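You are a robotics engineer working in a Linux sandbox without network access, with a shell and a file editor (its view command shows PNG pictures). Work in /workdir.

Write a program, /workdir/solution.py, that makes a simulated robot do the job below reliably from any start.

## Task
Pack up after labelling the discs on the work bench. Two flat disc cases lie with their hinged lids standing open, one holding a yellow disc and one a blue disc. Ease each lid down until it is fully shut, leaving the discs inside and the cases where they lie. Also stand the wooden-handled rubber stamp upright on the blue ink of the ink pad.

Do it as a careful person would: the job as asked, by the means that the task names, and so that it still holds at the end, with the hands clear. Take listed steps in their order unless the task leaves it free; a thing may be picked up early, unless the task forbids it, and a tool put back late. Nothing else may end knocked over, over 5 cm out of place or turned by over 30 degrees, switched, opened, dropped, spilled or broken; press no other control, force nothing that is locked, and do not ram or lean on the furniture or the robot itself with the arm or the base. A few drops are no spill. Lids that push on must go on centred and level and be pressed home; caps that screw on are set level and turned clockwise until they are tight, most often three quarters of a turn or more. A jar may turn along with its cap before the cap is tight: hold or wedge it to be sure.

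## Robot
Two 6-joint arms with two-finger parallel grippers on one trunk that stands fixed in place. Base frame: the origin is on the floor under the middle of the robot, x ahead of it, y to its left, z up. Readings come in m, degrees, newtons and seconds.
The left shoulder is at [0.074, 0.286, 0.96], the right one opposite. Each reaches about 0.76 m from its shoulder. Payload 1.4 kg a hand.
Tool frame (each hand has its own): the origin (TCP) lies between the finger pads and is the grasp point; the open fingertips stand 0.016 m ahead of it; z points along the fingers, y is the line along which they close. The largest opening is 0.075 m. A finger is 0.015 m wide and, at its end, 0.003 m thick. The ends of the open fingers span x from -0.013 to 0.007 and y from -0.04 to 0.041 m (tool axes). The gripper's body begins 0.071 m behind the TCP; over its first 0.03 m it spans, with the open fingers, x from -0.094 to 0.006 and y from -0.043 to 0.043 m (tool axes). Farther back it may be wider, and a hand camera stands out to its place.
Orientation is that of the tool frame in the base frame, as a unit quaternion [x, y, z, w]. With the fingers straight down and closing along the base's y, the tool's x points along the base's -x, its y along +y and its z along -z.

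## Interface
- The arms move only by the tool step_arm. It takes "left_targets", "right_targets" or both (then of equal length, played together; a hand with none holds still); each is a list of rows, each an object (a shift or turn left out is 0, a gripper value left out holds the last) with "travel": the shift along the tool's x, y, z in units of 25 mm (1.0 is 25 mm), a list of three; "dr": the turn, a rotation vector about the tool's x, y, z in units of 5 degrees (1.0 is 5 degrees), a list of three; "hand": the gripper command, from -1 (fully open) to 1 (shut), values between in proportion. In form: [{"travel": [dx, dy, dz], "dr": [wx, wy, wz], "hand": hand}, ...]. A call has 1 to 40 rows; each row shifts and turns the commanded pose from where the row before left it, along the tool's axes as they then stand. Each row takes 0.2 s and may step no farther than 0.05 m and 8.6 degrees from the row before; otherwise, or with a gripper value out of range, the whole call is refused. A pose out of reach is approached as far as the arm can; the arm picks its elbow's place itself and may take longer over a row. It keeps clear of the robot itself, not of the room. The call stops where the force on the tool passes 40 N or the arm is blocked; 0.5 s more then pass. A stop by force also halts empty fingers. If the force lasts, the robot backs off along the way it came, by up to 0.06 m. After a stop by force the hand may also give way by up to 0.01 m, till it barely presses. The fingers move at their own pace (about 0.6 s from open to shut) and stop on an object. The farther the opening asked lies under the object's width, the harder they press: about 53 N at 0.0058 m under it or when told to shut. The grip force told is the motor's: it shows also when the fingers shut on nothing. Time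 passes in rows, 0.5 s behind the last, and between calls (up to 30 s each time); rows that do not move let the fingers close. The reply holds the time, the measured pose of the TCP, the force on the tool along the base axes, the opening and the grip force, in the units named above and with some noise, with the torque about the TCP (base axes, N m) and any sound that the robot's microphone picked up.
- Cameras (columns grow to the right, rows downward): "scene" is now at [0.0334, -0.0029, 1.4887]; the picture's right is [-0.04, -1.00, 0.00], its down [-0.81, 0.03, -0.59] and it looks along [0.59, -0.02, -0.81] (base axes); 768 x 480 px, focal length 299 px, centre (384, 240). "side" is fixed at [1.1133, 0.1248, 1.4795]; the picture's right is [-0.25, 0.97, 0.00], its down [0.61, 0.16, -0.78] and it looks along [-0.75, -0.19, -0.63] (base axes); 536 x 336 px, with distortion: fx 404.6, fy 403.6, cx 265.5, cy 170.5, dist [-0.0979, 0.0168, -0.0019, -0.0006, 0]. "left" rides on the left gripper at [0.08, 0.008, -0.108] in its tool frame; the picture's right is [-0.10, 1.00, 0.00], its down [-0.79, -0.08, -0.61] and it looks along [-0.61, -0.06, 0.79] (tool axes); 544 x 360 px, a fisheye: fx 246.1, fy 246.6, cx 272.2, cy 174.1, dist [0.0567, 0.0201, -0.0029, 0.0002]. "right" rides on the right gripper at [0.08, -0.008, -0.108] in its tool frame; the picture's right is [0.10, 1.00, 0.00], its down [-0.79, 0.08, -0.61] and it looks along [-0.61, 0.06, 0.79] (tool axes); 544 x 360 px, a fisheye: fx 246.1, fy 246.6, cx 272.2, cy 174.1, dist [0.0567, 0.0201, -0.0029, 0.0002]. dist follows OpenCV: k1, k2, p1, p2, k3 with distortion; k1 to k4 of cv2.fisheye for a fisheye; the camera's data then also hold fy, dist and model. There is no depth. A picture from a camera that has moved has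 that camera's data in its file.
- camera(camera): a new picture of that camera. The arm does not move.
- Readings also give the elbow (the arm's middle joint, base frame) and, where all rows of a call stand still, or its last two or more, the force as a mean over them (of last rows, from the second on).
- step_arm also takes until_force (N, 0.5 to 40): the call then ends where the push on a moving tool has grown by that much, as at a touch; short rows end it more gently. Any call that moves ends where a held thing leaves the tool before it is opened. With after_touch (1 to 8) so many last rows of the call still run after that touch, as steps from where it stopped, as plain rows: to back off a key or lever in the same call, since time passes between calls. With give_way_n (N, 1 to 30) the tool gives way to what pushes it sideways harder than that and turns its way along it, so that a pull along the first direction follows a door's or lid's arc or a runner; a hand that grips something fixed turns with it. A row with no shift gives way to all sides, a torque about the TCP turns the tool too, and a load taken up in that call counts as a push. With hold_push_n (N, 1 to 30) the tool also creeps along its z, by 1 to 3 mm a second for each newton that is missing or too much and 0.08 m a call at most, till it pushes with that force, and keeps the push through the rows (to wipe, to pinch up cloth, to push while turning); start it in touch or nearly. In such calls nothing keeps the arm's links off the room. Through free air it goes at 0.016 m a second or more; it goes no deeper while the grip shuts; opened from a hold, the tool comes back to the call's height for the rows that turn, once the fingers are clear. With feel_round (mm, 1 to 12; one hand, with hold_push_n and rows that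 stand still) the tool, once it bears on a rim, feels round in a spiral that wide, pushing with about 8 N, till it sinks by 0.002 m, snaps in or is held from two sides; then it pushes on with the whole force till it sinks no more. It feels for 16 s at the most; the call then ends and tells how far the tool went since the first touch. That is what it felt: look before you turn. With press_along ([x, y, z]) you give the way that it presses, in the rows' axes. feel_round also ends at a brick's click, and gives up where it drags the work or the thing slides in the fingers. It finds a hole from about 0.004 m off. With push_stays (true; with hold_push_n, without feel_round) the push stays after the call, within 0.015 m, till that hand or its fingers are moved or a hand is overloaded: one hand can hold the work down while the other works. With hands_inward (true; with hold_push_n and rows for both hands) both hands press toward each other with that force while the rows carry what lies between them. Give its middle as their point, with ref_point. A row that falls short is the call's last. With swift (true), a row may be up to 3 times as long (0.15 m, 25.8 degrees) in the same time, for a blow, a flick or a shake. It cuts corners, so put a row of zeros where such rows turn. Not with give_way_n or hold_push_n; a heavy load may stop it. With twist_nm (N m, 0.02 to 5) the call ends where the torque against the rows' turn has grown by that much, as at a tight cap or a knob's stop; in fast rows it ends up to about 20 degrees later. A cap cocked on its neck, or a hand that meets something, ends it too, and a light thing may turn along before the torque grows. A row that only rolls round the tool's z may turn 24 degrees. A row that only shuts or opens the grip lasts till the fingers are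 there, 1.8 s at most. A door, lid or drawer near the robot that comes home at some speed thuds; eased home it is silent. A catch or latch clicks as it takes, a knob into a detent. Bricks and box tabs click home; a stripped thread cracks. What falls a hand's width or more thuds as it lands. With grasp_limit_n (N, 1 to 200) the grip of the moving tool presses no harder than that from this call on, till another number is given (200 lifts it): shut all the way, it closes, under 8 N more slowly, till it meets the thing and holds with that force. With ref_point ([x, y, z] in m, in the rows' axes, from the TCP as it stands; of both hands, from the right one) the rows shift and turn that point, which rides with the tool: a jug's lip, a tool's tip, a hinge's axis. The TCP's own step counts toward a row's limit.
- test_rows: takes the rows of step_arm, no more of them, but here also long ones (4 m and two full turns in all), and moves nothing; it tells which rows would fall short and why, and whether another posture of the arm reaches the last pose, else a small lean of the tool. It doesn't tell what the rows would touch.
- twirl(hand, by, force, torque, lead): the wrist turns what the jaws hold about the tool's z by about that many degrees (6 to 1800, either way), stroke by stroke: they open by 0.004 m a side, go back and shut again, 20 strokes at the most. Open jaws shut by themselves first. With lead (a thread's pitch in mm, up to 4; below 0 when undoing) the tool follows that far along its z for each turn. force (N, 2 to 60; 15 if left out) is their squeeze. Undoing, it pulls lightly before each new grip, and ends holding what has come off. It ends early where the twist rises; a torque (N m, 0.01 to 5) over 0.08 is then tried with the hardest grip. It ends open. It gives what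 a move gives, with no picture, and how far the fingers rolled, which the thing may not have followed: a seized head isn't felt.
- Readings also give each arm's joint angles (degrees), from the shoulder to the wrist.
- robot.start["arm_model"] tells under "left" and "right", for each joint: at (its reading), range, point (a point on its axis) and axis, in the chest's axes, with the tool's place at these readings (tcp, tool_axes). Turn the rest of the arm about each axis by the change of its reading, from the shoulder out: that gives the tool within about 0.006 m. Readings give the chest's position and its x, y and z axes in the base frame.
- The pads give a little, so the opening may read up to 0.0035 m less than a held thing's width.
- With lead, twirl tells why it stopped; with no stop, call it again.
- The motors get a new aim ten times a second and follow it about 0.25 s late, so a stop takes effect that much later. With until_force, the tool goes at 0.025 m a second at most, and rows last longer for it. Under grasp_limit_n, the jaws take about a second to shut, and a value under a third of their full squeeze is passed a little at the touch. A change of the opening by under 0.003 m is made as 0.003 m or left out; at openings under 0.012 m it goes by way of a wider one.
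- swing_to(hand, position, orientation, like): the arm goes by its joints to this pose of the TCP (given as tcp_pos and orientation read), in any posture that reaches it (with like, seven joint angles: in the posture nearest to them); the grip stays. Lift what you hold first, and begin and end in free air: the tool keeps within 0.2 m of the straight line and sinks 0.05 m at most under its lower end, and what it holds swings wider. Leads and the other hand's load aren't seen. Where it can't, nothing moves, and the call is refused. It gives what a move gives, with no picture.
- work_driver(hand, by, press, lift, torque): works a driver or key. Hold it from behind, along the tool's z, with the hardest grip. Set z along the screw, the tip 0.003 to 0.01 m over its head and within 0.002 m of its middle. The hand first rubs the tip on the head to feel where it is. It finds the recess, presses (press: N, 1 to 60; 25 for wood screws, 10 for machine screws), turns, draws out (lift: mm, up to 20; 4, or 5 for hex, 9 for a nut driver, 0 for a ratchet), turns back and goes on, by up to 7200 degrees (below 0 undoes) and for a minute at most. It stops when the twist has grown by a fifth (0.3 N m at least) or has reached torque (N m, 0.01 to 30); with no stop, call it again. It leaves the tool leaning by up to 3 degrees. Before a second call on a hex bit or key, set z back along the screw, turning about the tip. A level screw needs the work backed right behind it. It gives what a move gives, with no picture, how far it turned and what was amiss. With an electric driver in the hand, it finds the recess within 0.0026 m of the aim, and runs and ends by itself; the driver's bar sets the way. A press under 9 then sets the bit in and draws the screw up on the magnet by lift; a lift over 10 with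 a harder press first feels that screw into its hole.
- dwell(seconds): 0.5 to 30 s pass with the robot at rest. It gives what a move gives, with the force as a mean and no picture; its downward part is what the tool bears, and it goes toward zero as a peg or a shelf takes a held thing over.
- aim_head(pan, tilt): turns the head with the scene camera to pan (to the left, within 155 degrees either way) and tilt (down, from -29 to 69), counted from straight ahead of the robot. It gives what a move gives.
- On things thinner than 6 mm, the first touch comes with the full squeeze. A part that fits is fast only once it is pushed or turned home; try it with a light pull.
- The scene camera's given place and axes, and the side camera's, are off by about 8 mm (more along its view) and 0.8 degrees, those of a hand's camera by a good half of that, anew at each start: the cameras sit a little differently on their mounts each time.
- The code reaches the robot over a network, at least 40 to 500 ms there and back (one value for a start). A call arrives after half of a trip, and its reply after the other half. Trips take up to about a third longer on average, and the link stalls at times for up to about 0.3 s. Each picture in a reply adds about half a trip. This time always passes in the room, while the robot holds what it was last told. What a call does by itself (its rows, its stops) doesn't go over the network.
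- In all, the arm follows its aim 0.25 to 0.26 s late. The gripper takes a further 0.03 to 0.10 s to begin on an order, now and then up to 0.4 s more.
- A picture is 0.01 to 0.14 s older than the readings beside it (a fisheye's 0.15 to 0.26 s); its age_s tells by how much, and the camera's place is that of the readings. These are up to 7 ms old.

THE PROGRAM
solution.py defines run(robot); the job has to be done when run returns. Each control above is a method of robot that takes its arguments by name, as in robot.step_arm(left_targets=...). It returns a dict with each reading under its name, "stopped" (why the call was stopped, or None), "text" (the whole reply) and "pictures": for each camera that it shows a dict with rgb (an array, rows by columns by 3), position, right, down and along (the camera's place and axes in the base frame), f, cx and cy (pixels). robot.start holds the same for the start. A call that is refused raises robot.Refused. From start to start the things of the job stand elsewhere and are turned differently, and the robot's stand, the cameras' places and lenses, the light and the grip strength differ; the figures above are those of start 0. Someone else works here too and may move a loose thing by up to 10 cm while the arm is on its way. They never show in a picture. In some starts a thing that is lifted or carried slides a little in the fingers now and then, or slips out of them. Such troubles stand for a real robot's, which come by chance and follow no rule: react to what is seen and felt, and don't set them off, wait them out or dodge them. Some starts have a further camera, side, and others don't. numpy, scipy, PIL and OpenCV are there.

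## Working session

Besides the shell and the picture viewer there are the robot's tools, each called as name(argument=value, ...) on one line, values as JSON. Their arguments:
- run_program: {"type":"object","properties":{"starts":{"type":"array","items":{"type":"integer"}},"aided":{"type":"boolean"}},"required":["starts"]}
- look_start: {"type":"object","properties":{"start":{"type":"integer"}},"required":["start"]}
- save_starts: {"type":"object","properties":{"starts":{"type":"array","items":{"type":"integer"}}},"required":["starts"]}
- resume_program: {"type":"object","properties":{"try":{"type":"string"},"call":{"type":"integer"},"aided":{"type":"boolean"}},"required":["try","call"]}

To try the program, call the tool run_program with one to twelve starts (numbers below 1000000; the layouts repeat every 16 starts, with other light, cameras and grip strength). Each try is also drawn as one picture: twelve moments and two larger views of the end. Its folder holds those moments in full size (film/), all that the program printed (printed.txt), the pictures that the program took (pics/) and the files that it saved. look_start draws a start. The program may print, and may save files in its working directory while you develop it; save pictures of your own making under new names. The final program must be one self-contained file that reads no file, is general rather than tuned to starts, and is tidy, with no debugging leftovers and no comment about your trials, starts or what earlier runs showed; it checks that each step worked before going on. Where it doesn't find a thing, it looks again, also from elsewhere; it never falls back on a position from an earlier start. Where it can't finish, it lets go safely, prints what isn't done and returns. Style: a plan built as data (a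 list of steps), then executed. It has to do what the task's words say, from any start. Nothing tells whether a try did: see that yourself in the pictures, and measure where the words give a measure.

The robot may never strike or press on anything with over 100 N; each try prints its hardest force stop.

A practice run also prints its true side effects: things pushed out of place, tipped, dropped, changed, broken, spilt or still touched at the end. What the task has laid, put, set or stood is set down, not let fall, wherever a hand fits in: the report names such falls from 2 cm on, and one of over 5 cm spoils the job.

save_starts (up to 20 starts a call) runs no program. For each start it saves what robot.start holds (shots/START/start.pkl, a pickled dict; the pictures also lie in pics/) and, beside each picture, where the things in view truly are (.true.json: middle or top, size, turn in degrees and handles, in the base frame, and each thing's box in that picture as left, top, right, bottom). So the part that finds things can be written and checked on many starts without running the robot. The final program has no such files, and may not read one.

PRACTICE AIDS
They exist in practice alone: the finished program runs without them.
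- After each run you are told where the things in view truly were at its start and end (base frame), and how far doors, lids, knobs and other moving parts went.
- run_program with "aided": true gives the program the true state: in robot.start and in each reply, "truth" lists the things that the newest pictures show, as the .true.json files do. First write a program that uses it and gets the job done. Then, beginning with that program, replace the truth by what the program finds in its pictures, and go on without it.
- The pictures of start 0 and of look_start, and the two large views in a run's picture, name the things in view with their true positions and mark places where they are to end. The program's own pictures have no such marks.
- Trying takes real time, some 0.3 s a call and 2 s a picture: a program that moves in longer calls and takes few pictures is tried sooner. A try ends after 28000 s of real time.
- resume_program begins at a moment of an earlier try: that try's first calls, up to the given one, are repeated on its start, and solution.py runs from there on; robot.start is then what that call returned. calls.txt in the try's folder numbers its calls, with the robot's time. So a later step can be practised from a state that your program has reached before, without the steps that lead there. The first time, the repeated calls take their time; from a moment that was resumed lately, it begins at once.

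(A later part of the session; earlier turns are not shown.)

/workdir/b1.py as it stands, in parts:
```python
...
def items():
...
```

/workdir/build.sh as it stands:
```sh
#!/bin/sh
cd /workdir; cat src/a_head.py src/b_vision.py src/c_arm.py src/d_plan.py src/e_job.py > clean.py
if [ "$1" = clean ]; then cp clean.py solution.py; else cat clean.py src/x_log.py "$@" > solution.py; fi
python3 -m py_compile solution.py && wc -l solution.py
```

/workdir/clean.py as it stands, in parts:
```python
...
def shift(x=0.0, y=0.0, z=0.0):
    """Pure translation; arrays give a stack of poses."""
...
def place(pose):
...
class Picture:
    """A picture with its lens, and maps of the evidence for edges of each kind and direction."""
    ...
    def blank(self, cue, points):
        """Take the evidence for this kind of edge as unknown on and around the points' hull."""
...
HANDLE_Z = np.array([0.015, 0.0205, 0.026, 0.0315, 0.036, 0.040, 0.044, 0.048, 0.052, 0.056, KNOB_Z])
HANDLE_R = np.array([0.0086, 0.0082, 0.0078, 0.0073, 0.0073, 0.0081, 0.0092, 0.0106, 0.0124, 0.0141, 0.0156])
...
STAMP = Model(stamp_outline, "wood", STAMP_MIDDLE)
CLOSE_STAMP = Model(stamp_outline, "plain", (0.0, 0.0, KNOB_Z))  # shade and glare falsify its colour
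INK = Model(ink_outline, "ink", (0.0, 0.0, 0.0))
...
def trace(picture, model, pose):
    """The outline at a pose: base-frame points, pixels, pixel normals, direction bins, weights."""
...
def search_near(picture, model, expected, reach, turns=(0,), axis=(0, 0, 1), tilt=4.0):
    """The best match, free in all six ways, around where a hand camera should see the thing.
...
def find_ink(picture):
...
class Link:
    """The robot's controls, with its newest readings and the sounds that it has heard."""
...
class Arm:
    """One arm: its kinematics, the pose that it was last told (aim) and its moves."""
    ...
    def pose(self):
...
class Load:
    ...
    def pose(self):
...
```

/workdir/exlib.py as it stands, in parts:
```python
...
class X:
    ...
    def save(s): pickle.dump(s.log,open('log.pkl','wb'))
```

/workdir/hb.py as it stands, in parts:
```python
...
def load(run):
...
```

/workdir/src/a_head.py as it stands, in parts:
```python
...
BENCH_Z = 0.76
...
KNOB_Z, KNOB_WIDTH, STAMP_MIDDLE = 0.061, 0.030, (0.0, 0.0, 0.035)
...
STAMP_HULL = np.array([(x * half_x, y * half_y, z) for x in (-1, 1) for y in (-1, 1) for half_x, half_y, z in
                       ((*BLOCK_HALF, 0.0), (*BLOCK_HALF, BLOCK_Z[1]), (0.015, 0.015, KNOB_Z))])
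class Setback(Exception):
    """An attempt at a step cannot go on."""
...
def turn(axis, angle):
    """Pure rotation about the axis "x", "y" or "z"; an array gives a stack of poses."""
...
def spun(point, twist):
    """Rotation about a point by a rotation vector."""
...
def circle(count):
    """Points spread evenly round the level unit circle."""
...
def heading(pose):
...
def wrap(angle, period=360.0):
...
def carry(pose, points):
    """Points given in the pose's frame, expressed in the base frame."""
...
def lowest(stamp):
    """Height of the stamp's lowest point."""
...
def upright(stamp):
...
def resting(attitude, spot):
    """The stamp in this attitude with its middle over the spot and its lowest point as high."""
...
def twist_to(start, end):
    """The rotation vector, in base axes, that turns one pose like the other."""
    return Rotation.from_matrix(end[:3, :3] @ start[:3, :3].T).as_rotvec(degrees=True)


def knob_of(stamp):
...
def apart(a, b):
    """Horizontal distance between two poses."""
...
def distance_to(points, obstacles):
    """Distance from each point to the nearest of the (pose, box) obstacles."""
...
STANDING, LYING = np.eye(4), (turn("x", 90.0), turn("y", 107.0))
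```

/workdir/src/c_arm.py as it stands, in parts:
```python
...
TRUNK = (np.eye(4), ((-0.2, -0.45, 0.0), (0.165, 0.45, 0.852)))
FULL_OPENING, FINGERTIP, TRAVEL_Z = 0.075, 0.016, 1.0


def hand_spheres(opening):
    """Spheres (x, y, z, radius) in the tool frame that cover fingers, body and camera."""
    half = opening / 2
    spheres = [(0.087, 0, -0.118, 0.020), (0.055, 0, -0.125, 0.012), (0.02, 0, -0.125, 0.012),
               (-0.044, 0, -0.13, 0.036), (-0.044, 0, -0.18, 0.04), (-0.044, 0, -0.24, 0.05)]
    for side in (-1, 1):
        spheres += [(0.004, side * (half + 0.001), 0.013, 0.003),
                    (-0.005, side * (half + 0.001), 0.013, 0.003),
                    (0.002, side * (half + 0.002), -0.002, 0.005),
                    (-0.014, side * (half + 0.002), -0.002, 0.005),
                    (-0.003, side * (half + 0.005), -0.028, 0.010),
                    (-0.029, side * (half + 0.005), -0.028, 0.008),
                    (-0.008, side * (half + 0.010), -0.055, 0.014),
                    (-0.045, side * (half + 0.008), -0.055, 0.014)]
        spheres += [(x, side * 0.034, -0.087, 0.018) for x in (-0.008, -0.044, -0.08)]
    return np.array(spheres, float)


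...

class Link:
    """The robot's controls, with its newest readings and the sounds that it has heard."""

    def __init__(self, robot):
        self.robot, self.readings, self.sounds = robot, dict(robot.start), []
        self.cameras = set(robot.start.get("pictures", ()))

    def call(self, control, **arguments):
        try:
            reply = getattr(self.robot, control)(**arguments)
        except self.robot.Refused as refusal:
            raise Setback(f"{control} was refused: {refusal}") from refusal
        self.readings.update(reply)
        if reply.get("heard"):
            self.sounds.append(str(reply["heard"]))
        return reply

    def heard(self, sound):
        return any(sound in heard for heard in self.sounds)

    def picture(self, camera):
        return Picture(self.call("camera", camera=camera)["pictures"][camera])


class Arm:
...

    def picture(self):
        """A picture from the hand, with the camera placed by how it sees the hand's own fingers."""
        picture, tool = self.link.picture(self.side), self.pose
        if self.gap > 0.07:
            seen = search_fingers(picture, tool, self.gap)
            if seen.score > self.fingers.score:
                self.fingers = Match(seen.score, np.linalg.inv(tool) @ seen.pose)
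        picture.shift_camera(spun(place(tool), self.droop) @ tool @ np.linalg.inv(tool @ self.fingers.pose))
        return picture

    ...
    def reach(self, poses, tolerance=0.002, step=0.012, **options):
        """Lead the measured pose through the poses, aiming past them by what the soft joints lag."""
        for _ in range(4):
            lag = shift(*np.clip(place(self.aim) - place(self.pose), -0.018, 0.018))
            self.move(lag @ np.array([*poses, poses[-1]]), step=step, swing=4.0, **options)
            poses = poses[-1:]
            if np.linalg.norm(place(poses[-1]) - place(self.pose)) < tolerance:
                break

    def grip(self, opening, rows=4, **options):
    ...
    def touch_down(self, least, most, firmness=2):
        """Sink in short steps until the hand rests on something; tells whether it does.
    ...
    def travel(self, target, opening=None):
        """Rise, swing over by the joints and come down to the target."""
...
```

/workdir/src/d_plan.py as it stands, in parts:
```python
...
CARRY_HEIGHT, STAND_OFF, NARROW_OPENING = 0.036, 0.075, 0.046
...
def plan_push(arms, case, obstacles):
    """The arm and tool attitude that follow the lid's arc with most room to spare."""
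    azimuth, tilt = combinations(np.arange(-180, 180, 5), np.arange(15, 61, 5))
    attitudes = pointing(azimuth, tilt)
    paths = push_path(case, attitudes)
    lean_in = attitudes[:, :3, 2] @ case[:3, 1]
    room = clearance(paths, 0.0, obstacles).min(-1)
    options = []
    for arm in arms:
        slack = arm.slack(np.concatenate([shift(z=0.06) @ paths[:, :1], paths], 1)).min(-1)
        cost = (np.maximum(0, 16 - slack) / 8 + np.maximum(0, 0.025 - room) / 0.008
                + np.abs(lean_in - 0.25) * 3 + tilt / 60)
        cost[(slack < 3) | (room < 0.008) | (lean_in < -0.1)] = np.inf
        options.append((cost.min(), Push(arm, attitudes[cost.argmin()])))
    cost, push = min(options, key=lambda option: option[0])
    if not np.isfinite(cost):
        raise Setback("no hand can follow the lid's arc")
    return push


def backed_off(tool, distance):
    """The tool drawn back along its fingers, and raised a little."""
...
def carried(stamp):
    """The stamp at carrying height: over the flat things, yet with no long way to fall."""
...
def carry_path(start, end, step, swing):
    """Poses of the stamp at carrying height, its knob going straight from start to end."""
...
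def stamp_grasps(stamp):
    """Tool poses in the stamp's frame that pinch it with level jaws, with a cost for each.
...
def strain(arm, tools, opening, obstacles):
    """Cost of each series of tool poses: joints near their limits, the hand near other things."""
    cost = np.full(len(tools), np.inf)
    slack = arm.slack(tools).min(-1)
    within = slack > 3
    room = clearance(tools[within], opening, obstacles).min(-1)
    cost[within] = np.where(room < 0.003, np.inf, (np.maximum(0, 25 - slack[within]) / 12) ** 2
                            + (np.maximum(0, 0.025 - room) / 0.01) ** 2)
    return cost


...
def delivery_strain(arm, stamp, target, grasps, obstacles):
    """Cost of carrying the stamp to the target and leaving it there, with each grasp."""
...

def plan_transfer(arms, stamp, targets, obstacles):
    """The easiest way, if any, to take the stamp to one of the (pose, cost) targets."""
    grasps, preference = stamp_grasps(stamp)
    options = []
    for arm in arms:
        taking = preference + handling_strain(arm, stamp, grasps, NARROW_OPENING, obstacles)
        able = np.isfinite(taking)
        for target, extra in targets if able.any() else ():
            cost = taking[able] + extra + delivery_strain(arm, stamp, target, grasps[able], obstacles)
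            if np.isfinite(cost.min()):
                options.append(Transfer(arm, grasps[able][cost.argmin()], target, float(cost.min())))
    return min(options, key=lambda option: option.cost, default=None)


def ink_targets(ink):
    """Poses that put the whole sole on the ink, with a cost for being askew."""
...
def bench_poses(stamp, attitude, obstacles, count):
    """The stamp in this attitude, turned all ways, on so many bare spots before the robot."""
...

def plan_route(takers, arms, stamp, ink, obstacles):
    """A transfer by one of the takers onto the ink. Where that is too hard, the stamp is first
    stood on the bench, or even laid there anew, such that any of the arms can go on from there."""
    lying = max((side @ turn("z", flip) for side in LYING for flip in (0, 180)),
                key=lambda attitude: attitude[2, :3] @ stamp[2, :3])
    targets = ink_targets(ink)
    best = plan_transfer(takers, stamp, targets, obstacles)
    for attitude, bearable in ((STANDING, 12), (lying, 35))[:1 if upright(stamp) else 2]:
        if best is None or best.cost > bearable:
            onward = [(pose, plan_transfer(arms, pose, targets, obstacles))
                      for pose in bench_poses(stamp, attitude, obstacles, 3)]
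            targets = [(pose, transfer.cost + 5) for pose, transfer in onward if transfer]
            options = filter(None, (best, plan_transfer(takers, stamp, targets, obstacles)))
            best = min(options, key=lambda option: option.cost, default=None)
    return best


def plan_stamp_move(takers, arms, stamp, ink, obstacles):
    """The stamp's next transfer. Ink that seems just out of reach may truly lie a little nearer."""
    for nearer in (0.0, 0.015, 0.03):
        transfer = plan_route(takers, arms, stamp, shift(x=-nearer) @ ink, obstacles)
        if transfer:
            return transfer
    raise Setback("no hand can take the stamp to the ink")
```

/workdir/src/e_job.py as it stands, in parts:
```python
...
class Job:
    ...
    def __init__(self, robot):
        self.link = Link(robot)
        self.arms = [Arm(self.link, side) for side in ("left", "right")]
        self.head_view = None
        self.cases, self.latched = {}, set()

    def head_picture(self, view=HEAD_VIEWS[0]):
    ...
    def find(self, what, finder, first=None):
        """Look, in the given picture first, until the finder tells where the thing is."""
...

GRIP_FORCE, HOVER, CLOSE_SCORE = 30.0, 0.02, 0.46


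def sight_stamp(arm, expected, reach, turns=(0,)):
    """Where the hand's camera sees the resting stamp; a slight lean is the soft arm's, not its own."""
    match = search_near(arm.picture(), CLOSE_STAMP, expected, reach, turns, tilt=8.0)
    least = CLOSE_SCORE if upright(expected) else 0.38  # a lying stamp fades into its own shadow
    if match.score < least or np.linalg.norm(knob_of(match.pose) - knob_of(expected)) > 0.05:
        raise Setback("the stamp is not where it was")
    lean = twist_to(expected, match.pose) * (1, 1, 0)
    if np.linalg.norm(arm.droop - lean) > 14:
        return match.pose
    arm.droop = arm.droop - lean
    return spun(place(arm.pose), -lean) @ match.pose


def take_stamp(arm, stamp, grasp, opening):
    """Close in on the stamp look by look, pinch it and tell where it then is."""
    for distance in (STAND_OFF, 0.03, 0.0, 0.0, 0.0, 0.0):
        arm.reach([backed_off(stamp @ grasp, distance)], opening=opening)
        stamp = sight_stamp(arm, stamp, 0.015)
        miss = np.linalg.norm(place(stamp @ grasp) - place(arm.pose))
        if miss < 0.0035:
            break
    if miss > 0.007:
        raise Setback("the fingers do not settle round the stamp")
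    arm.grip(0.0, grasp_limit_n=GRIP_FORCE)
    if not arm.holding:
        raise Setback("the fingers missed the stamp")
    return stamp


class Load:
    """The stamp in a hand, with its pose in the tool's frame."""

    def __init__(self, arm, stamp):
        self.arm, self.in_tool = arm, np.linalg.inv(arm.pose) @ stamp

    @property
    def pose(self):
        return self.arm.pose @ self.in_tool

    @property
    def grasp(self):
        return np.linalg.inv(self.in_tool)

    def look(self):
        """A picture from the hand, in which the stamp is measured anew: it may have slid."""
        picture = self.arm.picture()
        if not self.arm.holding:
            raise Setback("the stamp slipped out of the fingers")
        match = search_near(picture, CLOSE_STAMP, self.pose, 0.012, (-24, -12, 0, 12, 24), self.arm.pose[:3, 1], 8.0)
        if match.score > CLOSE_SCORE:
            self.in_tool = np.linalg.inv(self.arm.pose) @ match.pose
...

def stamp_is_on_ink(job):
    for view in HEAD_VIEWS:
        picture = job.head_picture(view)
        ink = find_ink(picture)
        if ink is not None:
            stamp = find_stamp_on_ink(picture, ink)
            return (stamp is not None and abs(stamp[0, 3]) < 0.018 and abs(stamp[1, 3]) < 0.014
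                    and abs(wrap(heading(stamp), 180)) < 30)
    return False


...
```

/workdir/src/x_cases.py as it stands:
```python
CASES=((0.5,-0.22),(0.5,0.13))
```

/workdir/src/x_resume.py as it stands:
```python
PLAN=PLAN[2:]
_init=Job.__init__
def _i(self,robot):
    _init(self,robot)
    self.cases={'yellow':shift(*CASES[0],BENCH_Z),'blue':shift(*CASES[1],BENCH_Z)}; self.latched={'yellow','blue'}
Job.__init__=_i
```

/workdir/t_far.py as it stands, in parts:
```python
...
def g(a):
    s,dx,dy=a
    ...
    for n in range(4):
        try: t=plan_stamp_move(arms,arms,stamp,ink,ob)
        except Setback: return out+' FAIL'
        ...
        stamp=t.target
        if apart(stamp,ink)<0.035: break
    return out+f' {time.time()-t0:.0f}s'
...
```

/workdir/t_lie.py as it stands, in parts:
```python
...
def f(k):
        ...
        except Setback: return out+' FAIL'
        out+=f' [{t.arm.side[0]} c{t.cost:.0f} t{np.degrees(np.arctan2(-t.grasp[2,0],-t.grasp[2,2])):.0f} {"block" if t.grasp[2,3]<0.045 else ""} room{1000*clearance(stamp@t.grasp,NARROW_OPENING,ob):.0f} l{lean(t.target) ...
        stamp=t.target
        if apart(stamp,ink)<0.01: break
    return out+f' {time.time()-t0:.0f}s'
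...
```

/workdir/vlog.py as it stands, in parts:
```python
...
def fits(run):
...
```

View /workdir/runs/018_start38/film.png

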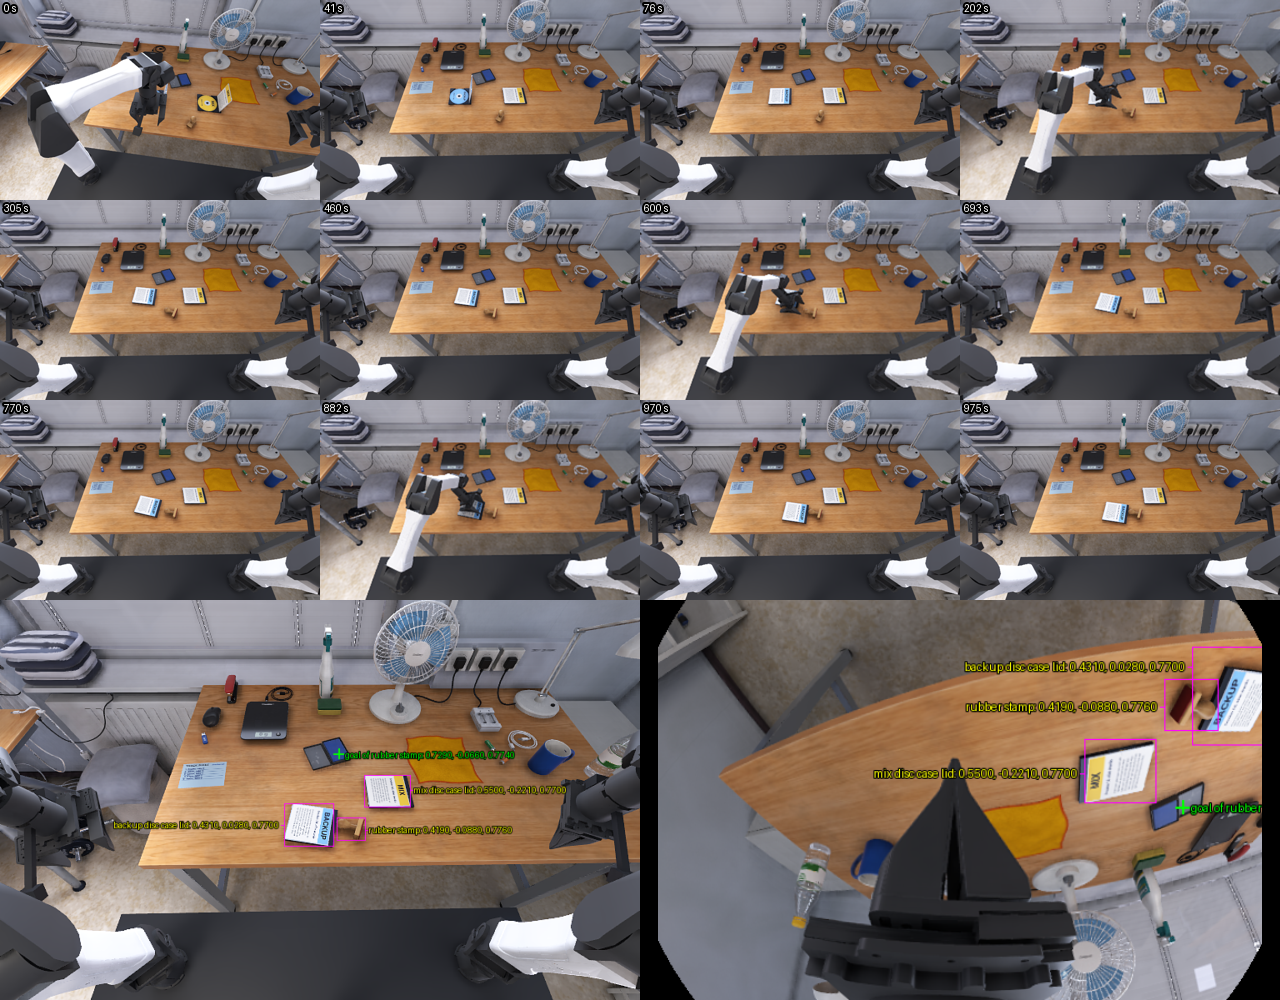

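```bash
cd /workdir && python3 vlog.py 018_start41 50 225 && python3 - <<'EOF'
from vlog import *
ims=[]
for i,pic,k,rd,cam in fits('018_start41'):
    if k['model']=='ink' and i<300:
        P=Picture(pic); P.eye=k['eye']; P.axes=k['axes']
        im=np.ascontiguousarray(pic['rgb']).copy()
        for u,v in trace(P,INK,k['pose'])[1]: cv2.circle(im,(int(round(u)),int(round(v))),1,(0,255,0),-1)
        ims.append(im)
for i,pic,k,rd,cam in fits('018_start38'):
    if i in (62,66,70,87,93):
        P=Picture(pic); P.eye=k['eye']; P.axes=k['axes']
        im=np.ascontiguousarray(pic['rgb']).copy()
        for u,v in trace(P,STAMP,k['pose'])[1]: cv2.circle(im,(int(round(u)),int(round(v))),1,(0,255,0),-1)
        ims.append(im)
ims=ims[:3]+ims[-5:]; ims.append(0*ims[0])
from PIL import Image
Image.fromarray(np.vstack([np.hstack(ims[i:i+3]) for i in (0,3,6)]).astype(np.uint8)).save('pics/a.png')
EOF
python3 aims.py 018_start38 58 96
```

```text
59 l 26 aim [474.8  21.1 862.3] lag [ 0.8  4.2 -1.4] jaim [-17.8  57.1  61.8  62.2 -39.  -88.2] jlag [ 0.4  0.3 -0.5  0.9  0.6  0.4] F [-10.9   1.9   2.1]
60 l 2 aim [474.   16.9 863.8] lag [ 1.4  6.  -2.4] jaim [-18.3  57.   61.7  62.1 -39.  -88.9] jlag [ 0.6  0.3 -0.4  0.8  0.6  0.8] F [0.2 0.2 0.6]
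63 l 4 aim [451.    6.4 856.8] lag [  3.    4.7 -12.2] jaim [-20.1  54.8  68.5  57.9 -40.6 -87.4] jlag [ 0.5  1.8 -1.   0.4  0.9 -0.3] F [ 6.3 -0.7 -1.2]
64 l 2 aim [449.4   7.7 866.7] lag [  3.5   3.7 -12.4] jaim [-20.   53.5  68.6  59.2 -40.6 -87.3] jlag [ 0.4  1.6 -0.6 -0.4  0.9 -0.4] F [ 4.8 -0.7 -0.8]
67 l 6 aim [439.2 -18.2 821.2] lag [5.5 2.8 0.3] jaim [-23.4  57.4  72.2  49.1 -40.6 -91.2] jlag [ 0.4  0.5 -1.5  0.9  0.7  0.4] F [-2.6  0.7  1.7]
68 l 3 aim [437.3 -17.4 808.4] lag [5.1 3.4 1. ] jaim [-23.4  58.4  73.4  46.8 -40.6 -91.2] jlag [ 0.5  0.2 -1.1  0.8  0.8  0.4] F [-0.3  0.3  2.1]
71 l 5 aim [434.1 -30.7 766.2] lag [15.3  1.1 20.2] jaim [-25.   63.6  73.9  39.3 -40.6 -94. ] jlag [ 0.8 -2.1 -1.1  0.2  0.6  0.9] F [-2.3  2.8  7.6]
72 l 3 aim [423.9 -28.5 749.2] lag [29.3 -2.9 37.1] jaim [-25.3  64.   77.8  34.7 -40.5 -94.4] jlag [ 1.1 -3.1 -3.2  1.   0.   0.1] F [ 7.7 -0.6 12. ]
73 l 8 aim [443.6  16.1 828.5] lag [ -0.6   1.  -11. ] jaim [-19.3  55.3  74.4  52.  -40.6 -86.4] jlag [ 0.2  2.1 -1.   0.4 -0.4  0. ] F [ 5.  -1.8 -3.4]
74 l 27 aim [ 236.5  450.  1024.6] lag [ 4.2  0.5 -0.4] jaim [ 40.6 -10.3 102.9  74.7  -4.3  15.2] jlag [-0.5  1.1 -0.8  0.1  0.1 -0.8] F [2.7 1.6 2.5]
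77 l 26 aim [473.9  20.3 874.2] lag [ 1.2  3.5 -1.2] jaim [-18.   54.6  63.5  61.4 -38.6 -88.5] jlag [ 0.3  0.2 -0.4  0.6  0.5  0.3] F [-4.9  0.6  0.8]
78 l 2 aim [473.7  17.8 863.5] lag [5.  4.1 2.5] jaim [-18.3  55.5  64.4  59.4 -38.6 -88.9] jlag [ 0.5  0.3 -1.5  1.   0.6  0.8] F [-2.7  0.1  1.1]
79 l 2 aim [469.6  17.2 859.7] lag [ 5.4  5.1 -2.5] jaim [-18.5  54.8  66.6  57.6 -38.6 -89.1] jlag [ 0.7  1.  -1.5  0.8  0.5  0.9] F [ 2.1 -0.8  1. ]
80 l 2 aim [469.   16.2 864.8] lag [ 5.   5.  -7.4] jaim [-18.7  54.2  66.4  58.3 -38.6 -89.3] jlag [ 0.6  1.3 -1.1  0.1  0.5  0.8] F [ 0.9  0.  -0.8]
83 l 3 aim [461.3  23.8 849.9] lag [ 3.9  1.7 -1.5] jaim [-17.5  55.   70.2  54.3 -41.6 -81.6] jlag [ 0.2  0.6 -1.2  0.5  0.7 -0.1] F [-2.2  0.5  0.2]
84 l 2 aim [462.1  27.  844.3] lag [4.5 1.8 1.9] jaim [-17.1  55.6  70.4  53.9 -41.6 -81.1] jlag [ 0.2  0.3 -1.5  1.   0.7 -0. ] F [-1.2  0.5  1.4]
85 l 2 aim [461.4  26.9 840.8] lag [5.6 1.9 2.6] jaim [-17.1  55.8  70.9  53.2 -41.6 -81.1] jlag [ 0.3  0.4 -1.8  1.2  0.6  0. ] F [-0.7 -0.7  1.3]
88 l 7 aim [454.9  -2.5 787.1] lag [8.2 5.4 8. ] jaim [-20.1  65.7  66.8  48.2 -45.1 -83.2] jlag [ 0.8 -0.9 -0.7  0.6  0.5  0.6] F [-5.3  2.1  4.2]
89 l 2 aim [451.1  -5.9 783.1] lag [14.   4.3 11.3] jaim [-20.6  65.5  68.2  46.4 -45.1 -84. ] jlag [ 1.  -0.7 -1.8  0.4  0.3  0.8] F [5.2 0.9 5.3]
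90 l 2 aim [445.1  -4.9 783. ] lag [18.7  3.4 10.5] jaim [-20.8  64.2  71.1  44.7 -45.1 -84.2] jlag [ 1.1 -0.5 -2.  -1.   0.4  1. ] F [ 6.6 -0.2  2.9]
91 l 2 aim [442.9  -3.9 782.9] lag [20.4  2.5 10.8] jaim [-20.8  63.7  72.2  44.1 -45.1 -84.2] jlag [ 1.  -0.5 -2.1 -1.4  0.5  0.9] F [7.2 0.6 4.2]
94 l 5 aim [428.1 -30.  760.3] lag [28.9 -0.5 36.8] jaim [-24.4  74.1  56.7  57.1 -45.3 -83.1] jlag [ 1.4 -3.1 -2.9 -0.3 -0.5  0.8] F [-1.8  3.3 10.5]
95 l 8 aim [459.   14.3 834.9] lag [1.9 0.7 0.1] jaim [-18.3  72.3  42.8  78.8 -44.1 -74.7] jlag [ 0.2  0.1 -0.3 -0.1 -0.1 -0.2] F [-7.3  1.4 -0.2]
96 l 26 aim [ 241.   450.3 1020.9] lag [ 1.9 -1.2 -4.9] jaim [ 39.1  -8.7 102.4  74.6  -2.9  14.2] jlag [-0.6  0.7  0.5 -0.4  0.2 -0.8] F [-0.2 -1.9 -2.4]
```

View /workdir/pics/a.png

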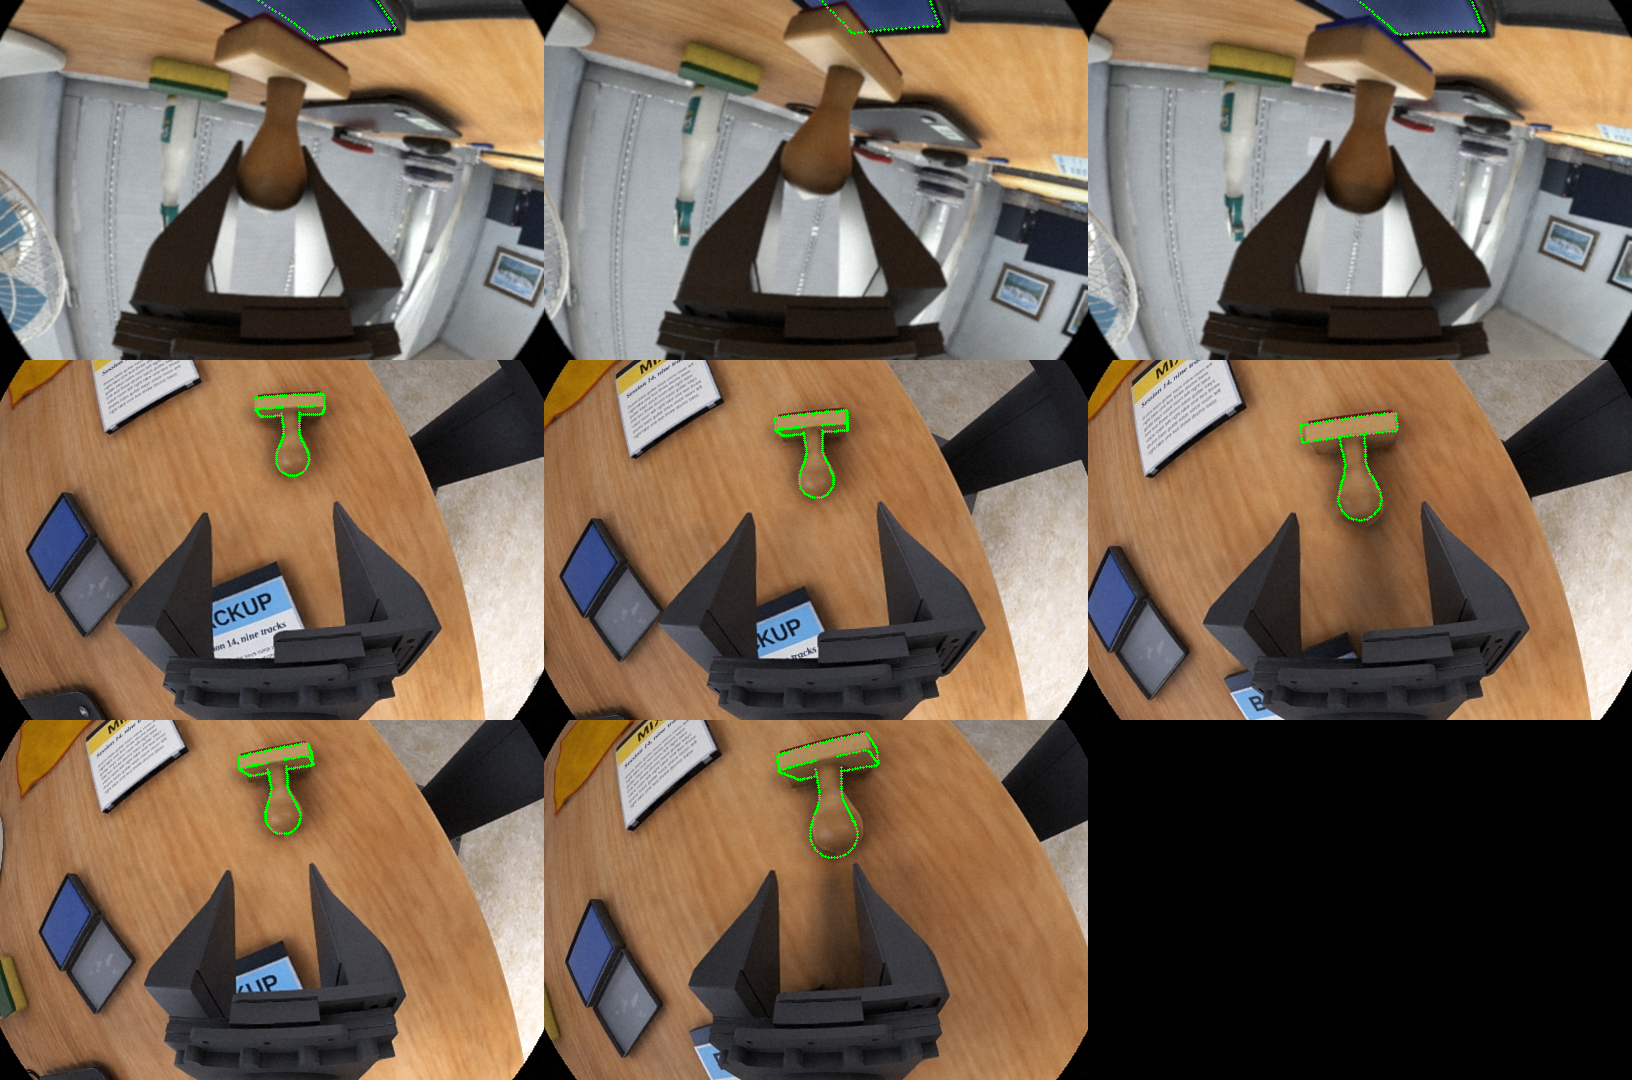

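```bash
cd /workdir && cat > lags.py <<'EOF'
import sys,pickle,glob,numpy as np
from clean import *
np.set_printoptions(precision=1,suppress=True,linewidth=200)
class R: pass
A=[];off=[]
for run in sorted(glob.glob('runs/01[5-9]*')):
    L=pickle.load(open(run+'/log.pkl','rb'))
    r=R(); r.start=L[0][2]; link=Link(r); arms={s:Arm(link,s) for s in('left','right')}; B=[]
    for i,(n,k,rep) in enumerate(L):
        if n=='note': continue
        link.readings.update(rep)
        for s,arm in arms.items():
            if f'{s}_targets' in k:
                for row in k[f'{s}_targets']:
                    c=shift(*np.array(row['travel'])*0.025); c[:3,:3]=Rotation.from_rotvec(np.array(row['dr'])*5,degrees=True).as_matrix(); arm.aim=arm.aim@c
                lag=1000*(place(arm.pose)-place(arm.aim))
                if rep['stopped'] or np.linalg.norm(lag)>40: arm.aim=arm.pose
                if arm.gap>0.04 and arm.pose[2,3]<0.9 and 'hand' in k[f'{s}_targets'][0] and len(k[f'{s}_targets'])!=4: B.append((np.linalg.norm(lag[:2]),lag[2]))
    if B: B=np.array(B); print(run[5:],len(B),'hor max %.1f z %.1f..%.1f'%(B[:,0].max(),B[:,1].min(),B[:,1].max()))
EOF
python3 lags.py
```

```text
015_start25 7 hor max 4.6 z -7.0..2.2
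015_start27 14 hor max 5.0 z -4.2..4.4
015_start29 8 hor max 3.7 z -2.6..5.2
016_start25 28 hor max 7.0 z -6.9..7.8
017_start32 8 hor max 5.2 z -4.3..5.4
017_start33 5 hor max 3.6 z 0.8..6.9
017_start34 16 hor max 4.6 z -5.7..5.8
017_start35 7 hor max 4.9 z -3.1..5.1
017_start36 8 hor max 3.5 z -10.5..5.6
017_start37 12 hor max 5.0 z -10.2..5.9
017_start39 16 hor max 4.1 z -6.7..7.6
018_start38 98 hor max 34.6 z -26.3..47.4
018_start40 4 hor max 3.8 z 2.4..3.6
018_start41 150 hor max 7.2 z -19.0..12.9
018_start42 5 hor max 2.5 z -1.7..3.9
018_start43 6 hor max 4.4 z -4.3..3.5
018_start44 5 hor max 3.5 z 0.6..6.8
018_start45 7 hor max 3.6 z -7.8..4.8
018_start46 6 hor max 5.5 z 0.1..1.7
018_start47 6 hor max 4.1 z -6.8..4.2
018_start50 16 hor max 4.4 z -7.7..5.7
```

```bash
cd /workdir && python3 - <<'EOF'
p='src/c_arm.py'; s=open(p).read()
old=s[s.index("def hand_spheres(opening):"):s.index("class Link:")]
new='''# Spheres (x, y, z, radius) in the tool frame that cover the gripper's body and its camera.
BODY = np.array([(0.087, 0, -0.118, 0.020), (0.055, 0, -0.125, 0.012), (0.02, 0, -0.125, 0.012),
                 (-0.044, 0, -0.13, 0.036), (-0.044, 0, -0.18, 0.04), (-0.044, 0, -0.24, 0.05)]
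                + [(x, y, -0.087, 0.018) for x in (-0.008, -0.044, -0.08) for y in (-0.034, 0.034)])
# The same for a finger, y counted outward from its pad.
FINGER_SPHERES = np.array([(0.004, 0.001, 0.013, 0.003), (-0.005, 0.001, 0.013, 0.003),
                           (0.002, 0.002, -0.002, 0.005), (-0.014, 0.002, -0.002, 0.005),
                           (-0.003, 0.005, -0.028, 0.010), (-0.029, 0.005, -0.028, 0.008),
                           (-0.008, 0.010, -0.055, 0.014), (-0.045, 0.008, -0.055, 0.014)])


def hand(opening):
    """The spheres that cover the whole hand at this opening."""
    finger = FINGER_SPHERES + (0, opening / 2, 0, 0)
    return np.r_[BODY, finger, finger * (1, -1, 1, 1)]


def clearance(tools, spheres, obstacles):
    """Least distance from the spheres, at each tool pose, to the bench, the trunk and the obstacles."""
    centres = carry(tools, spheres[:, :3])
    room = np.minimum(centres[..., 2] - BENCH_Z, distance_to(centres, [TRUNK, *obstacles]))
    return (room - spheres[:, 3]).min(-1)


'''
s=s.replace(old,new)
s=s.replace('''TRAVEL_Z = 0.075, 0.016, 1.0


# Spheres''','''TRAVEL_Z = 0.075, 0.016, 1.0

# Spheres''')
s=s.replace('''    def picture(self):
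        """A picture from the hand, with''','''    @property
    def hindered(self):
        """Whether the hand stays farther from its aim than friction and sag explain."""
        lag = place(self.pose) - place(self.aim)
        return lag[2] > 0.014 or np.linalg.norm(lag[:2]) > 0.012

    def picture(self):
        """A picture from the hand, with''')
s=s.replace("if np.linalg.norm(place(poses[-1]) - place(self.pose)) < tolerance:","if self.hindered or np.linalg.norm(place(poses[-1]) - place(self.pose)) < tolerance:")
open(p,'w').write(s)

p='src/d_plan.py'; s=open(p).read()
s=s.replace("clearance(paths, 0.0, obstacles)","clearance(paths, hand(0.0), obstacles)")
s=s.replace("clearance(tools[within], opening, obstacles)","clearance(tools[within], hand(opening), obstacles)")
old=s[s.index("def plan_transfer("):s.index("    options = []\n    for arm in arms:\n        taking")]
new='''def plan_transfer(arms, stamp, targets, obstacles, failed=()):
    """The easiest way, if any, to take the stamp to one of the (pose, cost) targets.

    Tool poses like those that have failed are shunned. The hand cannot be levelled by the sight of
    a lying stamp, so there its body needs more room.
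    """
    grasps, preference = stamp_grasps(stamp)
    tools = stamp @ grasps
    for tool in failed:
        preference += 8.0 * ((np.linalg.norm(place(tools) - place(tool), axis=1) < 0.02)
                             & (np.linalg.norm(twist_to(tool, tools), axis=1) < 15))
    if not upright(stamp):
        preference += (np.maximum(0, 0.03 - clearance(tools, BODY, obstacles)) / 0.005) ** 2
'''
s=s.replace(old,new)
s=s.replace("def plan_route(takers, arms, stamp, ink, obstacles):","def plan_route(takers, arms, stamp, ink, obstacles, failed):")
s=s.replace("    best = plan_transfer(takers, stamp, targets, obstacles)\n","    best = plan_transfer(takers, stamp, targets, obstacles, failed)\n")
s=s.replace("(best, plan_transfer(takers, stamp, targets, obstacles))","(best, plan_transfer(takers, stamp, targets, obstacles, failed))")
s=s.replace("def plan_stamp_move(takers, arms, stamp, ink, obstacles):","def plan_stamp_move(takers, arms, stamp, ink, obstacles, failed):")
s=s.replace("shift(x=-nearer) @ ink, obstacles)","shift(x=-nearer) @ ink, obstacles, failed)")
open(p,'w').write(s)

p='src/a_head.py'; s=open(p).read()
s=s.replace("Rotation.from_matrix(end[:3, :3] @ start[:3, :3].T).as_rotvec(degrees=True)","Rotation.from_matrix(end[..., :3, :3] @ start[:3, :3].T).as_rotvec(degrees=True)")
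open(p,'w').write(s)

p='src/e_job.py'; s=open(p).read()
s=s.replace("        self.cases, self.latched = {}, set()\n","        self.cases, self.latched, self.failed_grasps = {}, set(), []\n")
old=s[s.index("GRIP_FORCE, HOVER"):s.index("def stamp_is_on_ink")]
new='''GRIP_FORCE, HOVER, CLOSE_SCORE = 30.0, 0.02, 0.46


def sight_stamp(arm, expected, reach, turns=(0,)):
    """Where the hand's camera sees the resting stamp.

    A slight lean of a standing stamp is the soft arm's, not its own, and levels the hand.
    A lying stamp fades into its own shadow and shows no clear lean.
    """
    tilt, least = (8.0, CLOSE_SCORE) if upright(expected) else (2.0, 0.38)
    match = search_near(arm.picture(), CLOSE_STAMP, expected, reach, turns, tilt=tilt)
    if match.score < least or np.linalg.norm(knob_of(match.pose) - knob_of(expected)) > 0.05:
        raise Setback("the stamp is not where it was")
    lean = twist_to(expected, match.pose) * (1, 1, 0)
    if not upright(expected):
        return spun(knob_of(match.pose), -lean) @ match.pose
    if np.linalg.norm(arm.droop - lean) > 14:
        return match.pose
    arm.droop = arm.droop - lean
    return spun(place(arm.pose), -lean) @ match.pose


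def take_stamp(arm, stamp, grasp, opening):
    """Close in on the stamp look by look, pinch it and tell where it then is."""
    for distance in (STAND_OFF, 0.03, 0.0, 0.0, 0.0, 0.0):
        arm.reach([backed_off(stamp @ grasp, distance)], opening=opening)
        if arm.hindered:
            raise Setback("the hand has met something on its way to the stamp")
        stamp = sight_stamp(arm, stamp, 0.015)
        miss = np.linalg.norm(place(stamp @ grasp) - place(arm.pose))
        if miss < 0.0035:
            break
    if miss > 0.007:
        raise Setback("the fingers do not settle round the stamp")
    arm.grip(0.0, grasp_limit_n=GRIP_FORCE)
    if not arm.holding:
        raise Setback("the fingers missed the stamp")
    return stamp


class Load:
    """The stamp in a hand, with its pose in the tool's frame."""

    def __init__(self, arm, stamp):
        self.arm, self.in_tool = arm, np.linalg.inv(arm.pose) @ stamp

    @property
    def pose(self):
        return self.arm.pose @ self.in_tool

    @property
    def grasp(self):
        return np.linalg.inv(self.in_tool)

    def look(self):
        """A picture from the hand, in which the stamp is measured anew: it may have slid."""
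        picture = self.arm.picture()
        if not self.arm.holding:
            raise Setback("the stamp slipped out of the fingers")
        match = search_near(picture, CLOSE_STAMP, self.pose, 0.012, (-24, -12, 0, 12, 24), self.arm.pose[:3, 1], 8.0)
        if match.score > CLOSE_SCORE:
            self.in_tool = np.linalg.inv(self.arm.pose) @ match.pose
        return picture

    def lift(self):
        self.arm.reach([carried(self.pose) @ self.grasp], tolerance=0.005, step=0.008)
        self.look()

    def carry_to(self, target, short=0.0):
        """Carry the stamp over the target, or stop that far short of it."""
        path = carry_path(self.pose, target, 0.008, 3.0)
        count = max(1, sum(apart(pose, target) >= short for pose in path))
        self.arm.reach(path[:count] @ self.grasp, tolerance=0.008 if short else 0.004)

    def nudge_to(self, target, obstacles):
        """Correct the stamp's place over the target, and as much of its attitude as the room allows."""
        stamp, arm = self.pose, self.arm
        way = (place(target) + (0, 0, HOVER) - place(stamp)) * (1, 1, 0.5)
        for share in (1.0, 0.6, 0.3, 0.0):
            twist = spun(place(stamp), share * twist_to(stamp, target))
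            landing = shift(*place(target) - place(stamp)) @ twist @ arm.pose
            if np.isfinite(strain(arm, landing[None, None], KNOB_WIDTH, obstacles)[0]):
                break
        arm.move([shift(*way) @ twist @ arm.aim] * 2, step=0.008, swing=3.0)

    def set_down(self, target):
        height = lowest(self.pose) - lowest(target)
        if not self.arm.touch_down(max(height - 0.008, 0.003), height + 0.03):
            raise Setback("the stamp found nothing to rest on")
        self.arm.grip(FULL_OPENING)


def sight_ink(picture, expected, stamp, reach):
    """Where the hand's camera sees the ink past the held stamp, or None."""
    handle = np.concatenate([circle(8) * radius + (0, 0, z) for z, radius in zip(HANDLE_Z, HANDLE_R)])
    for part in (STAMP_HULL[STAMP_HULL[:, 2] < KNOB_Z], handle):
        picture.blank(INK.cue, carry(stamp, part))
    match = search_near(picture, INK, expected, reach, (-6, 0, 6))
    return match.pose if match.score > 0.42 else None


def retarget(load, ink, obstacles):
    """The easiest pose on the ink for the grasp in hand, else one on a bare spot of the bench."""
    spots = [(pose, 100.0) for pose in bench_poses(load.pose, STANDING, obstacles, 6)]
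    cost, target = min(((extra + delivery_strain(load.arm, load.pose, pose, load.grasp[None], obstacles)[0], pose)
                        for pose, extra in ink_targets(ink) + spots), key=lambda option: option[0])
    if not np.isfinite(cost):
        raise Setback("the stamp cannot be taken anywhere with this grasp")
    return target


def deliver(job, load, target, ink, to_hand):
    """Carry the stamp to the target, follow the ink if it is moved, centre the stamp and set it down.

    The target and the ink are as the head sees them, the aim is the target as the hand sees it.
    The ink is first sighted from a little way off, since the stamp then hides much of it.
    """
    on_ink = turn("z", heading(target) - heading(ink)) if apart(target, ink) < 0.035 else None
    aim, doubt, tolerance = to_hand @ target, 0.035, 0.012
    nudge = partial(load.nudge_to, obstacles=job.obstacles(ink))
    for move in [partial(load.carry_to, short=0.08), load.carry_to] + [nudge] * 5:
        move(aim)
        picture = load.look()
        if on_ink is not None:
            seen = find_ink(job.head_picture())
            if seen is not None and (apart(seen, ink) > 0.015 or abs(wrap(heading(seen) - heading(ink), 180)) > 8):
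                return deliver(job, load, retarget(load, seen, job.obstacles(seen)), seen, to_hand)
            close = sight_ink(picture, aim @ np.linalg.inv(on_ink), load.pose, doubt)
            if close is not None:
                aim, doubt, tolerance = close @ on_ink, 0.01, 0.004
        if apart(load.pose, aim) < tolerance and np.linalg.norm(twist_to(load.pose, aim)) < 7:
            break
    return load.set_down(aim)


def stand_stamp(job):
    """Take the stamp and stand it on the ink, or set it down on the way there."""
    picture = job.head_picture()
    ink = job.find("the ink", find_ink, picture)
    obstacles = job.obstacles(ink)
    plan = partial(plan_stamp_move, arms=job.arms, ink=ink, obstacles=obstacles, failed=list(job.failed_grasps))
    found = job.find("the stamp", partial(find_stamp, things=obstacles), picture)
    middle = place(found @ shift(*STAMP_MIDDLE))
    arm, grasp, _, _ = plan(job.arms, found)
    job.failed_grasps.append(found @ grasp)  # until the stamp is in the hand
    arm.travel(backed_off(found @ grasp, STAND_OFF), opening=FULL_OPENING)
    arm.reach([arm.aim], tolerance=0.005)

    stamp = sight_stamp(arm, found, 0.035, (-24, -16, -8, 0, 8, 16, 24))
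    found = resting(stamp, np.r_[middle[:2], lowest(found)])
    _, grasp, target, _ = plan([arm], found)
    job.failed_grasps[-1] = found @ grasp
    if np.linalg.norm(twist_to(arm.aim, stamp @ grasp)) > 25:
        arm.travel(backed_off(stamp @ grasp, STAND_OFF))
        stamp = sight_stamp(arm, stamp, 0.035)
    opening = max((FULL_OPENING, 0.06, NARROW_OPENING),
                  key=lambda width: min(0.012, round(clearance(found @ grasp, hand(width), obstacles), 3)))
    stamp = take_stamp(arm, stamp, grasp, opening)
    job.failed_grasps.pop()

    load = Load(arm, stamp)
    load.lift()
    to_hand = shift(*np.clip(place(stamp @ shift(*STAMP_MIDDLE)) - middle, -0.022, 0.022)[:2])
    deliver(job, load, target, ink, to_hand)


'''
s=s.replace(old,new); open(p,'w').write(s)
p='src/d_plan.py'; s=open(p).read()
s=s.replace("def plan_route(takers, arms, stamp,","def plan_route(takers, stamp, arms,").replace("def plan_stamp_move(takers, arms, stamp,","def plan_stamp_move(takers, stamp, arms,").replace("plan_route(takers, arms, stamp,","plan_route(takers, stamp, arms,")
open(p,'w').write(s)
for p in ('t_lie.py','t_far.py'):
    s=open(p).read(); s=s.replace("plan_stamp_move(arms,arms,stamp,ink,ob)","plan_stamp_move(arms,stamp,arms,ink,ob,())").replace("clearance(stamp@t.grasp,NARROW_OPENING,ob):.0f}","clearance(stamp@t.grasp,hand(NARROW_OPENING),ob):.0f}/{1000*clearance(stamp@t.grasp,BODY,ob):.0f}").replace("apart(stamp,ink)<0.01","apart(stamp,ink)<0.035"); open(p,'w').write(s)
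EOF
./build.sh && time python3 t_lie.py "range(16,48)"; sed -n 48,58p runs/018_start38/calls.txt
```

```text
1338 solution.py
16 (0.53,-0.07) to-136 l107: [r c19 t-66  room3/31 l0] [r c0 t45  room42/59 l0] 9s
17 (0.46,-0.06) to114 l90: [r c28 t-180 block room14/30 l90] [r c9 t60  room5/39 l0] 17s
18 (0.45,0.02) to-101 l90: [l c31 t-180 block room14/30 l90] [l c16 t57  room5/33 l0] [r c3 t63  room13/13 l0] 19s
19 (0.41,0.06) to22 l90: [r c28 t-180 block room13/47 l90] [r c8 t60  room5/33 l0] 20s
20 (0.38,0.02) to140 l90: [r c10 t66  room5/41 l0] 0s
21 (0.45,0.01) to-19 l90: [r c28 t-180 block room14/30 l90] [r c14 t57  room5/33 l0] [r c0 t57  room28/28 l0] 21s
22 (0.59,-0.06) to152 l107: [r c14 t69  room6/24 l0] 5s
23 (0.53,-0.05) to105 l90: [r c28 t-180 block room14/30 l90] [r c9 t66  room5/51 l0] 14s
24 (0.38,-0.10) to80 l90: [r c28 t-180 block room14/89 l90] [r c8 t57  room5/33 l0] 26s
25 (0.44,0.02) to-89 l90: [r c13 t66  room5/39 l0] 10s
26 (0.37,0.08) to-157 l90: [l c14 t66  room5/20 l0] 21s
27 (0.56,0.01) to-115 l90: [l c28 t-180 block room14/30 l90] [l c13 t57  room5/33 l0] [r c0 t51  room42/43 l0] 18s
28 (0.56,0.03) to29 l90: [l c31 t-180 block room13/31 l90] [l c17 t60  room5/27 l0] [l c1 t60  room21/21 l0] 16s
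29 (0.35,-0.09) to47 l107: [l c19 t69  room4/21 l0] 12s
30 (0.37,0.00) to-6 l90: [r c28 t-180 block room14/96 l90] [r c8 t60  room5/33 l0] 19s
31 (0.39,-0.05) to123 l90: [r c17 t66  room5/51 l0] 12s
32 (0.43,-0.08) to157 l90: [r c14 t57  room5/33 l0] [r c0 t45  room42/59 l0] 11s
33 (0.46,-0.04) to-71 l107: [r c18 t72  room6/18 l0] 11s
34 (0.30,0.03) to84 l90: [l c17 t57  room5/33 l0] [r c3 t63  room13/13 l0] 7s
35 (0.39,0.09) to-31 l90: [l c28 t-180 block room14/87 l90] [l c8 t57  room5/33 l0] 15s
36 (0.48,-0.02) to28 l90: [l c29 t-180 block room14/29 l90] [l c14 t72  room5/50 l0] 16s
37 (0.43,-0.02) to12 l90: [l c28 t-180 block room14/30 l90] [l c14 t57  room5/33 l0] [r c0 t57  room28/28 l0] 17s
38 (0.57,-0.07) to-149 l90: [l c34 t-180 block room13/31 l90] [l c19 t57  room5/33 l0] [r c4 t63  room13/13 l0] 11s
39 (0.47,0.03) to113 l90: [r c28 t-180 block room14/30 l90] [r c9 t66  room5/51 l0] 12s
40 (0.28,-0.06) to-34 l90: [r c9 t66  room5/45 l0] 0s
41 (0.53,-0.06) to174 l90: [r c29 t-180 block room13/31 l90] [r c10 t66  room5/51 l0] 7s
42 (0.33,0.00) to67 l90: [l c8 t60  room5/29 l0] 0s
43 (0.33,-0.06) to21 l90: [l c28 t-180 block room14/30 l90] [l c13 t57  room5/33 l0] [r c0 t51  room42/43 l0] 23s
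44 (0.42,0.08) to-32 l90: [l c28 t-180 block room14/87 l90] [l c10 t66  room5/44 l0] 11s
45 (0.49,-0.07) to94 l90: [r c28 t-180 block room14/30 l90] [r c8 t57  room5/33 l0] 11s
46 (0.37,-0.01) to1 l90: [r c28 t-180 block room14/97 l90] [r c8 t60  room5/33 l0] 18s
47 (0.54,-0.06) to-102 l90: [r c17 t60  room5/27 l0] [r c0 t48  room42/51 l0] 11s
48 136.2 s step_arm
49 138.7 s step_arm
50 144.4 s step_arm
51 144.8 s camera
52 147.1 s camera
53 180.3 s step_arm
54 181.6 s step_arm
55 182.0 s camera
56 202.0 s step_arm
57 203.2 s step_arm
58 203.6 s camera
real	3m33.298s
user	6m39.258s
sys	0m16.994s
```

```bash
cd /workdir && grep -l retarget runs/*/rep.txt; python3 - <<'EOF'
p='src/e_job.py'; s=open(p).read()
s=s.replace("def deliver(job, load, target, ink, to_hand):","def deliver(job, load, target, ink, to_hand, patience=3):")
s=s.replace("""            seen = find_ink(job.head_picture())
            if seen is not None and (apart""","""            seen = find_ink(job.head_picture()) if patience else None
            if seen is not None and (apart""")
s=s.replace("seen, to_hand)\n","seen, to_hand, patience - 1)\n")
open(p,'w').write(s)
EOF
echo "CASES=((0.571,-0.215),(0.571,0.135))" > src/x_cases.py && ./build.sh src/x_cases.py src/x_resume.py
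```

```text
1345 solution.py
```

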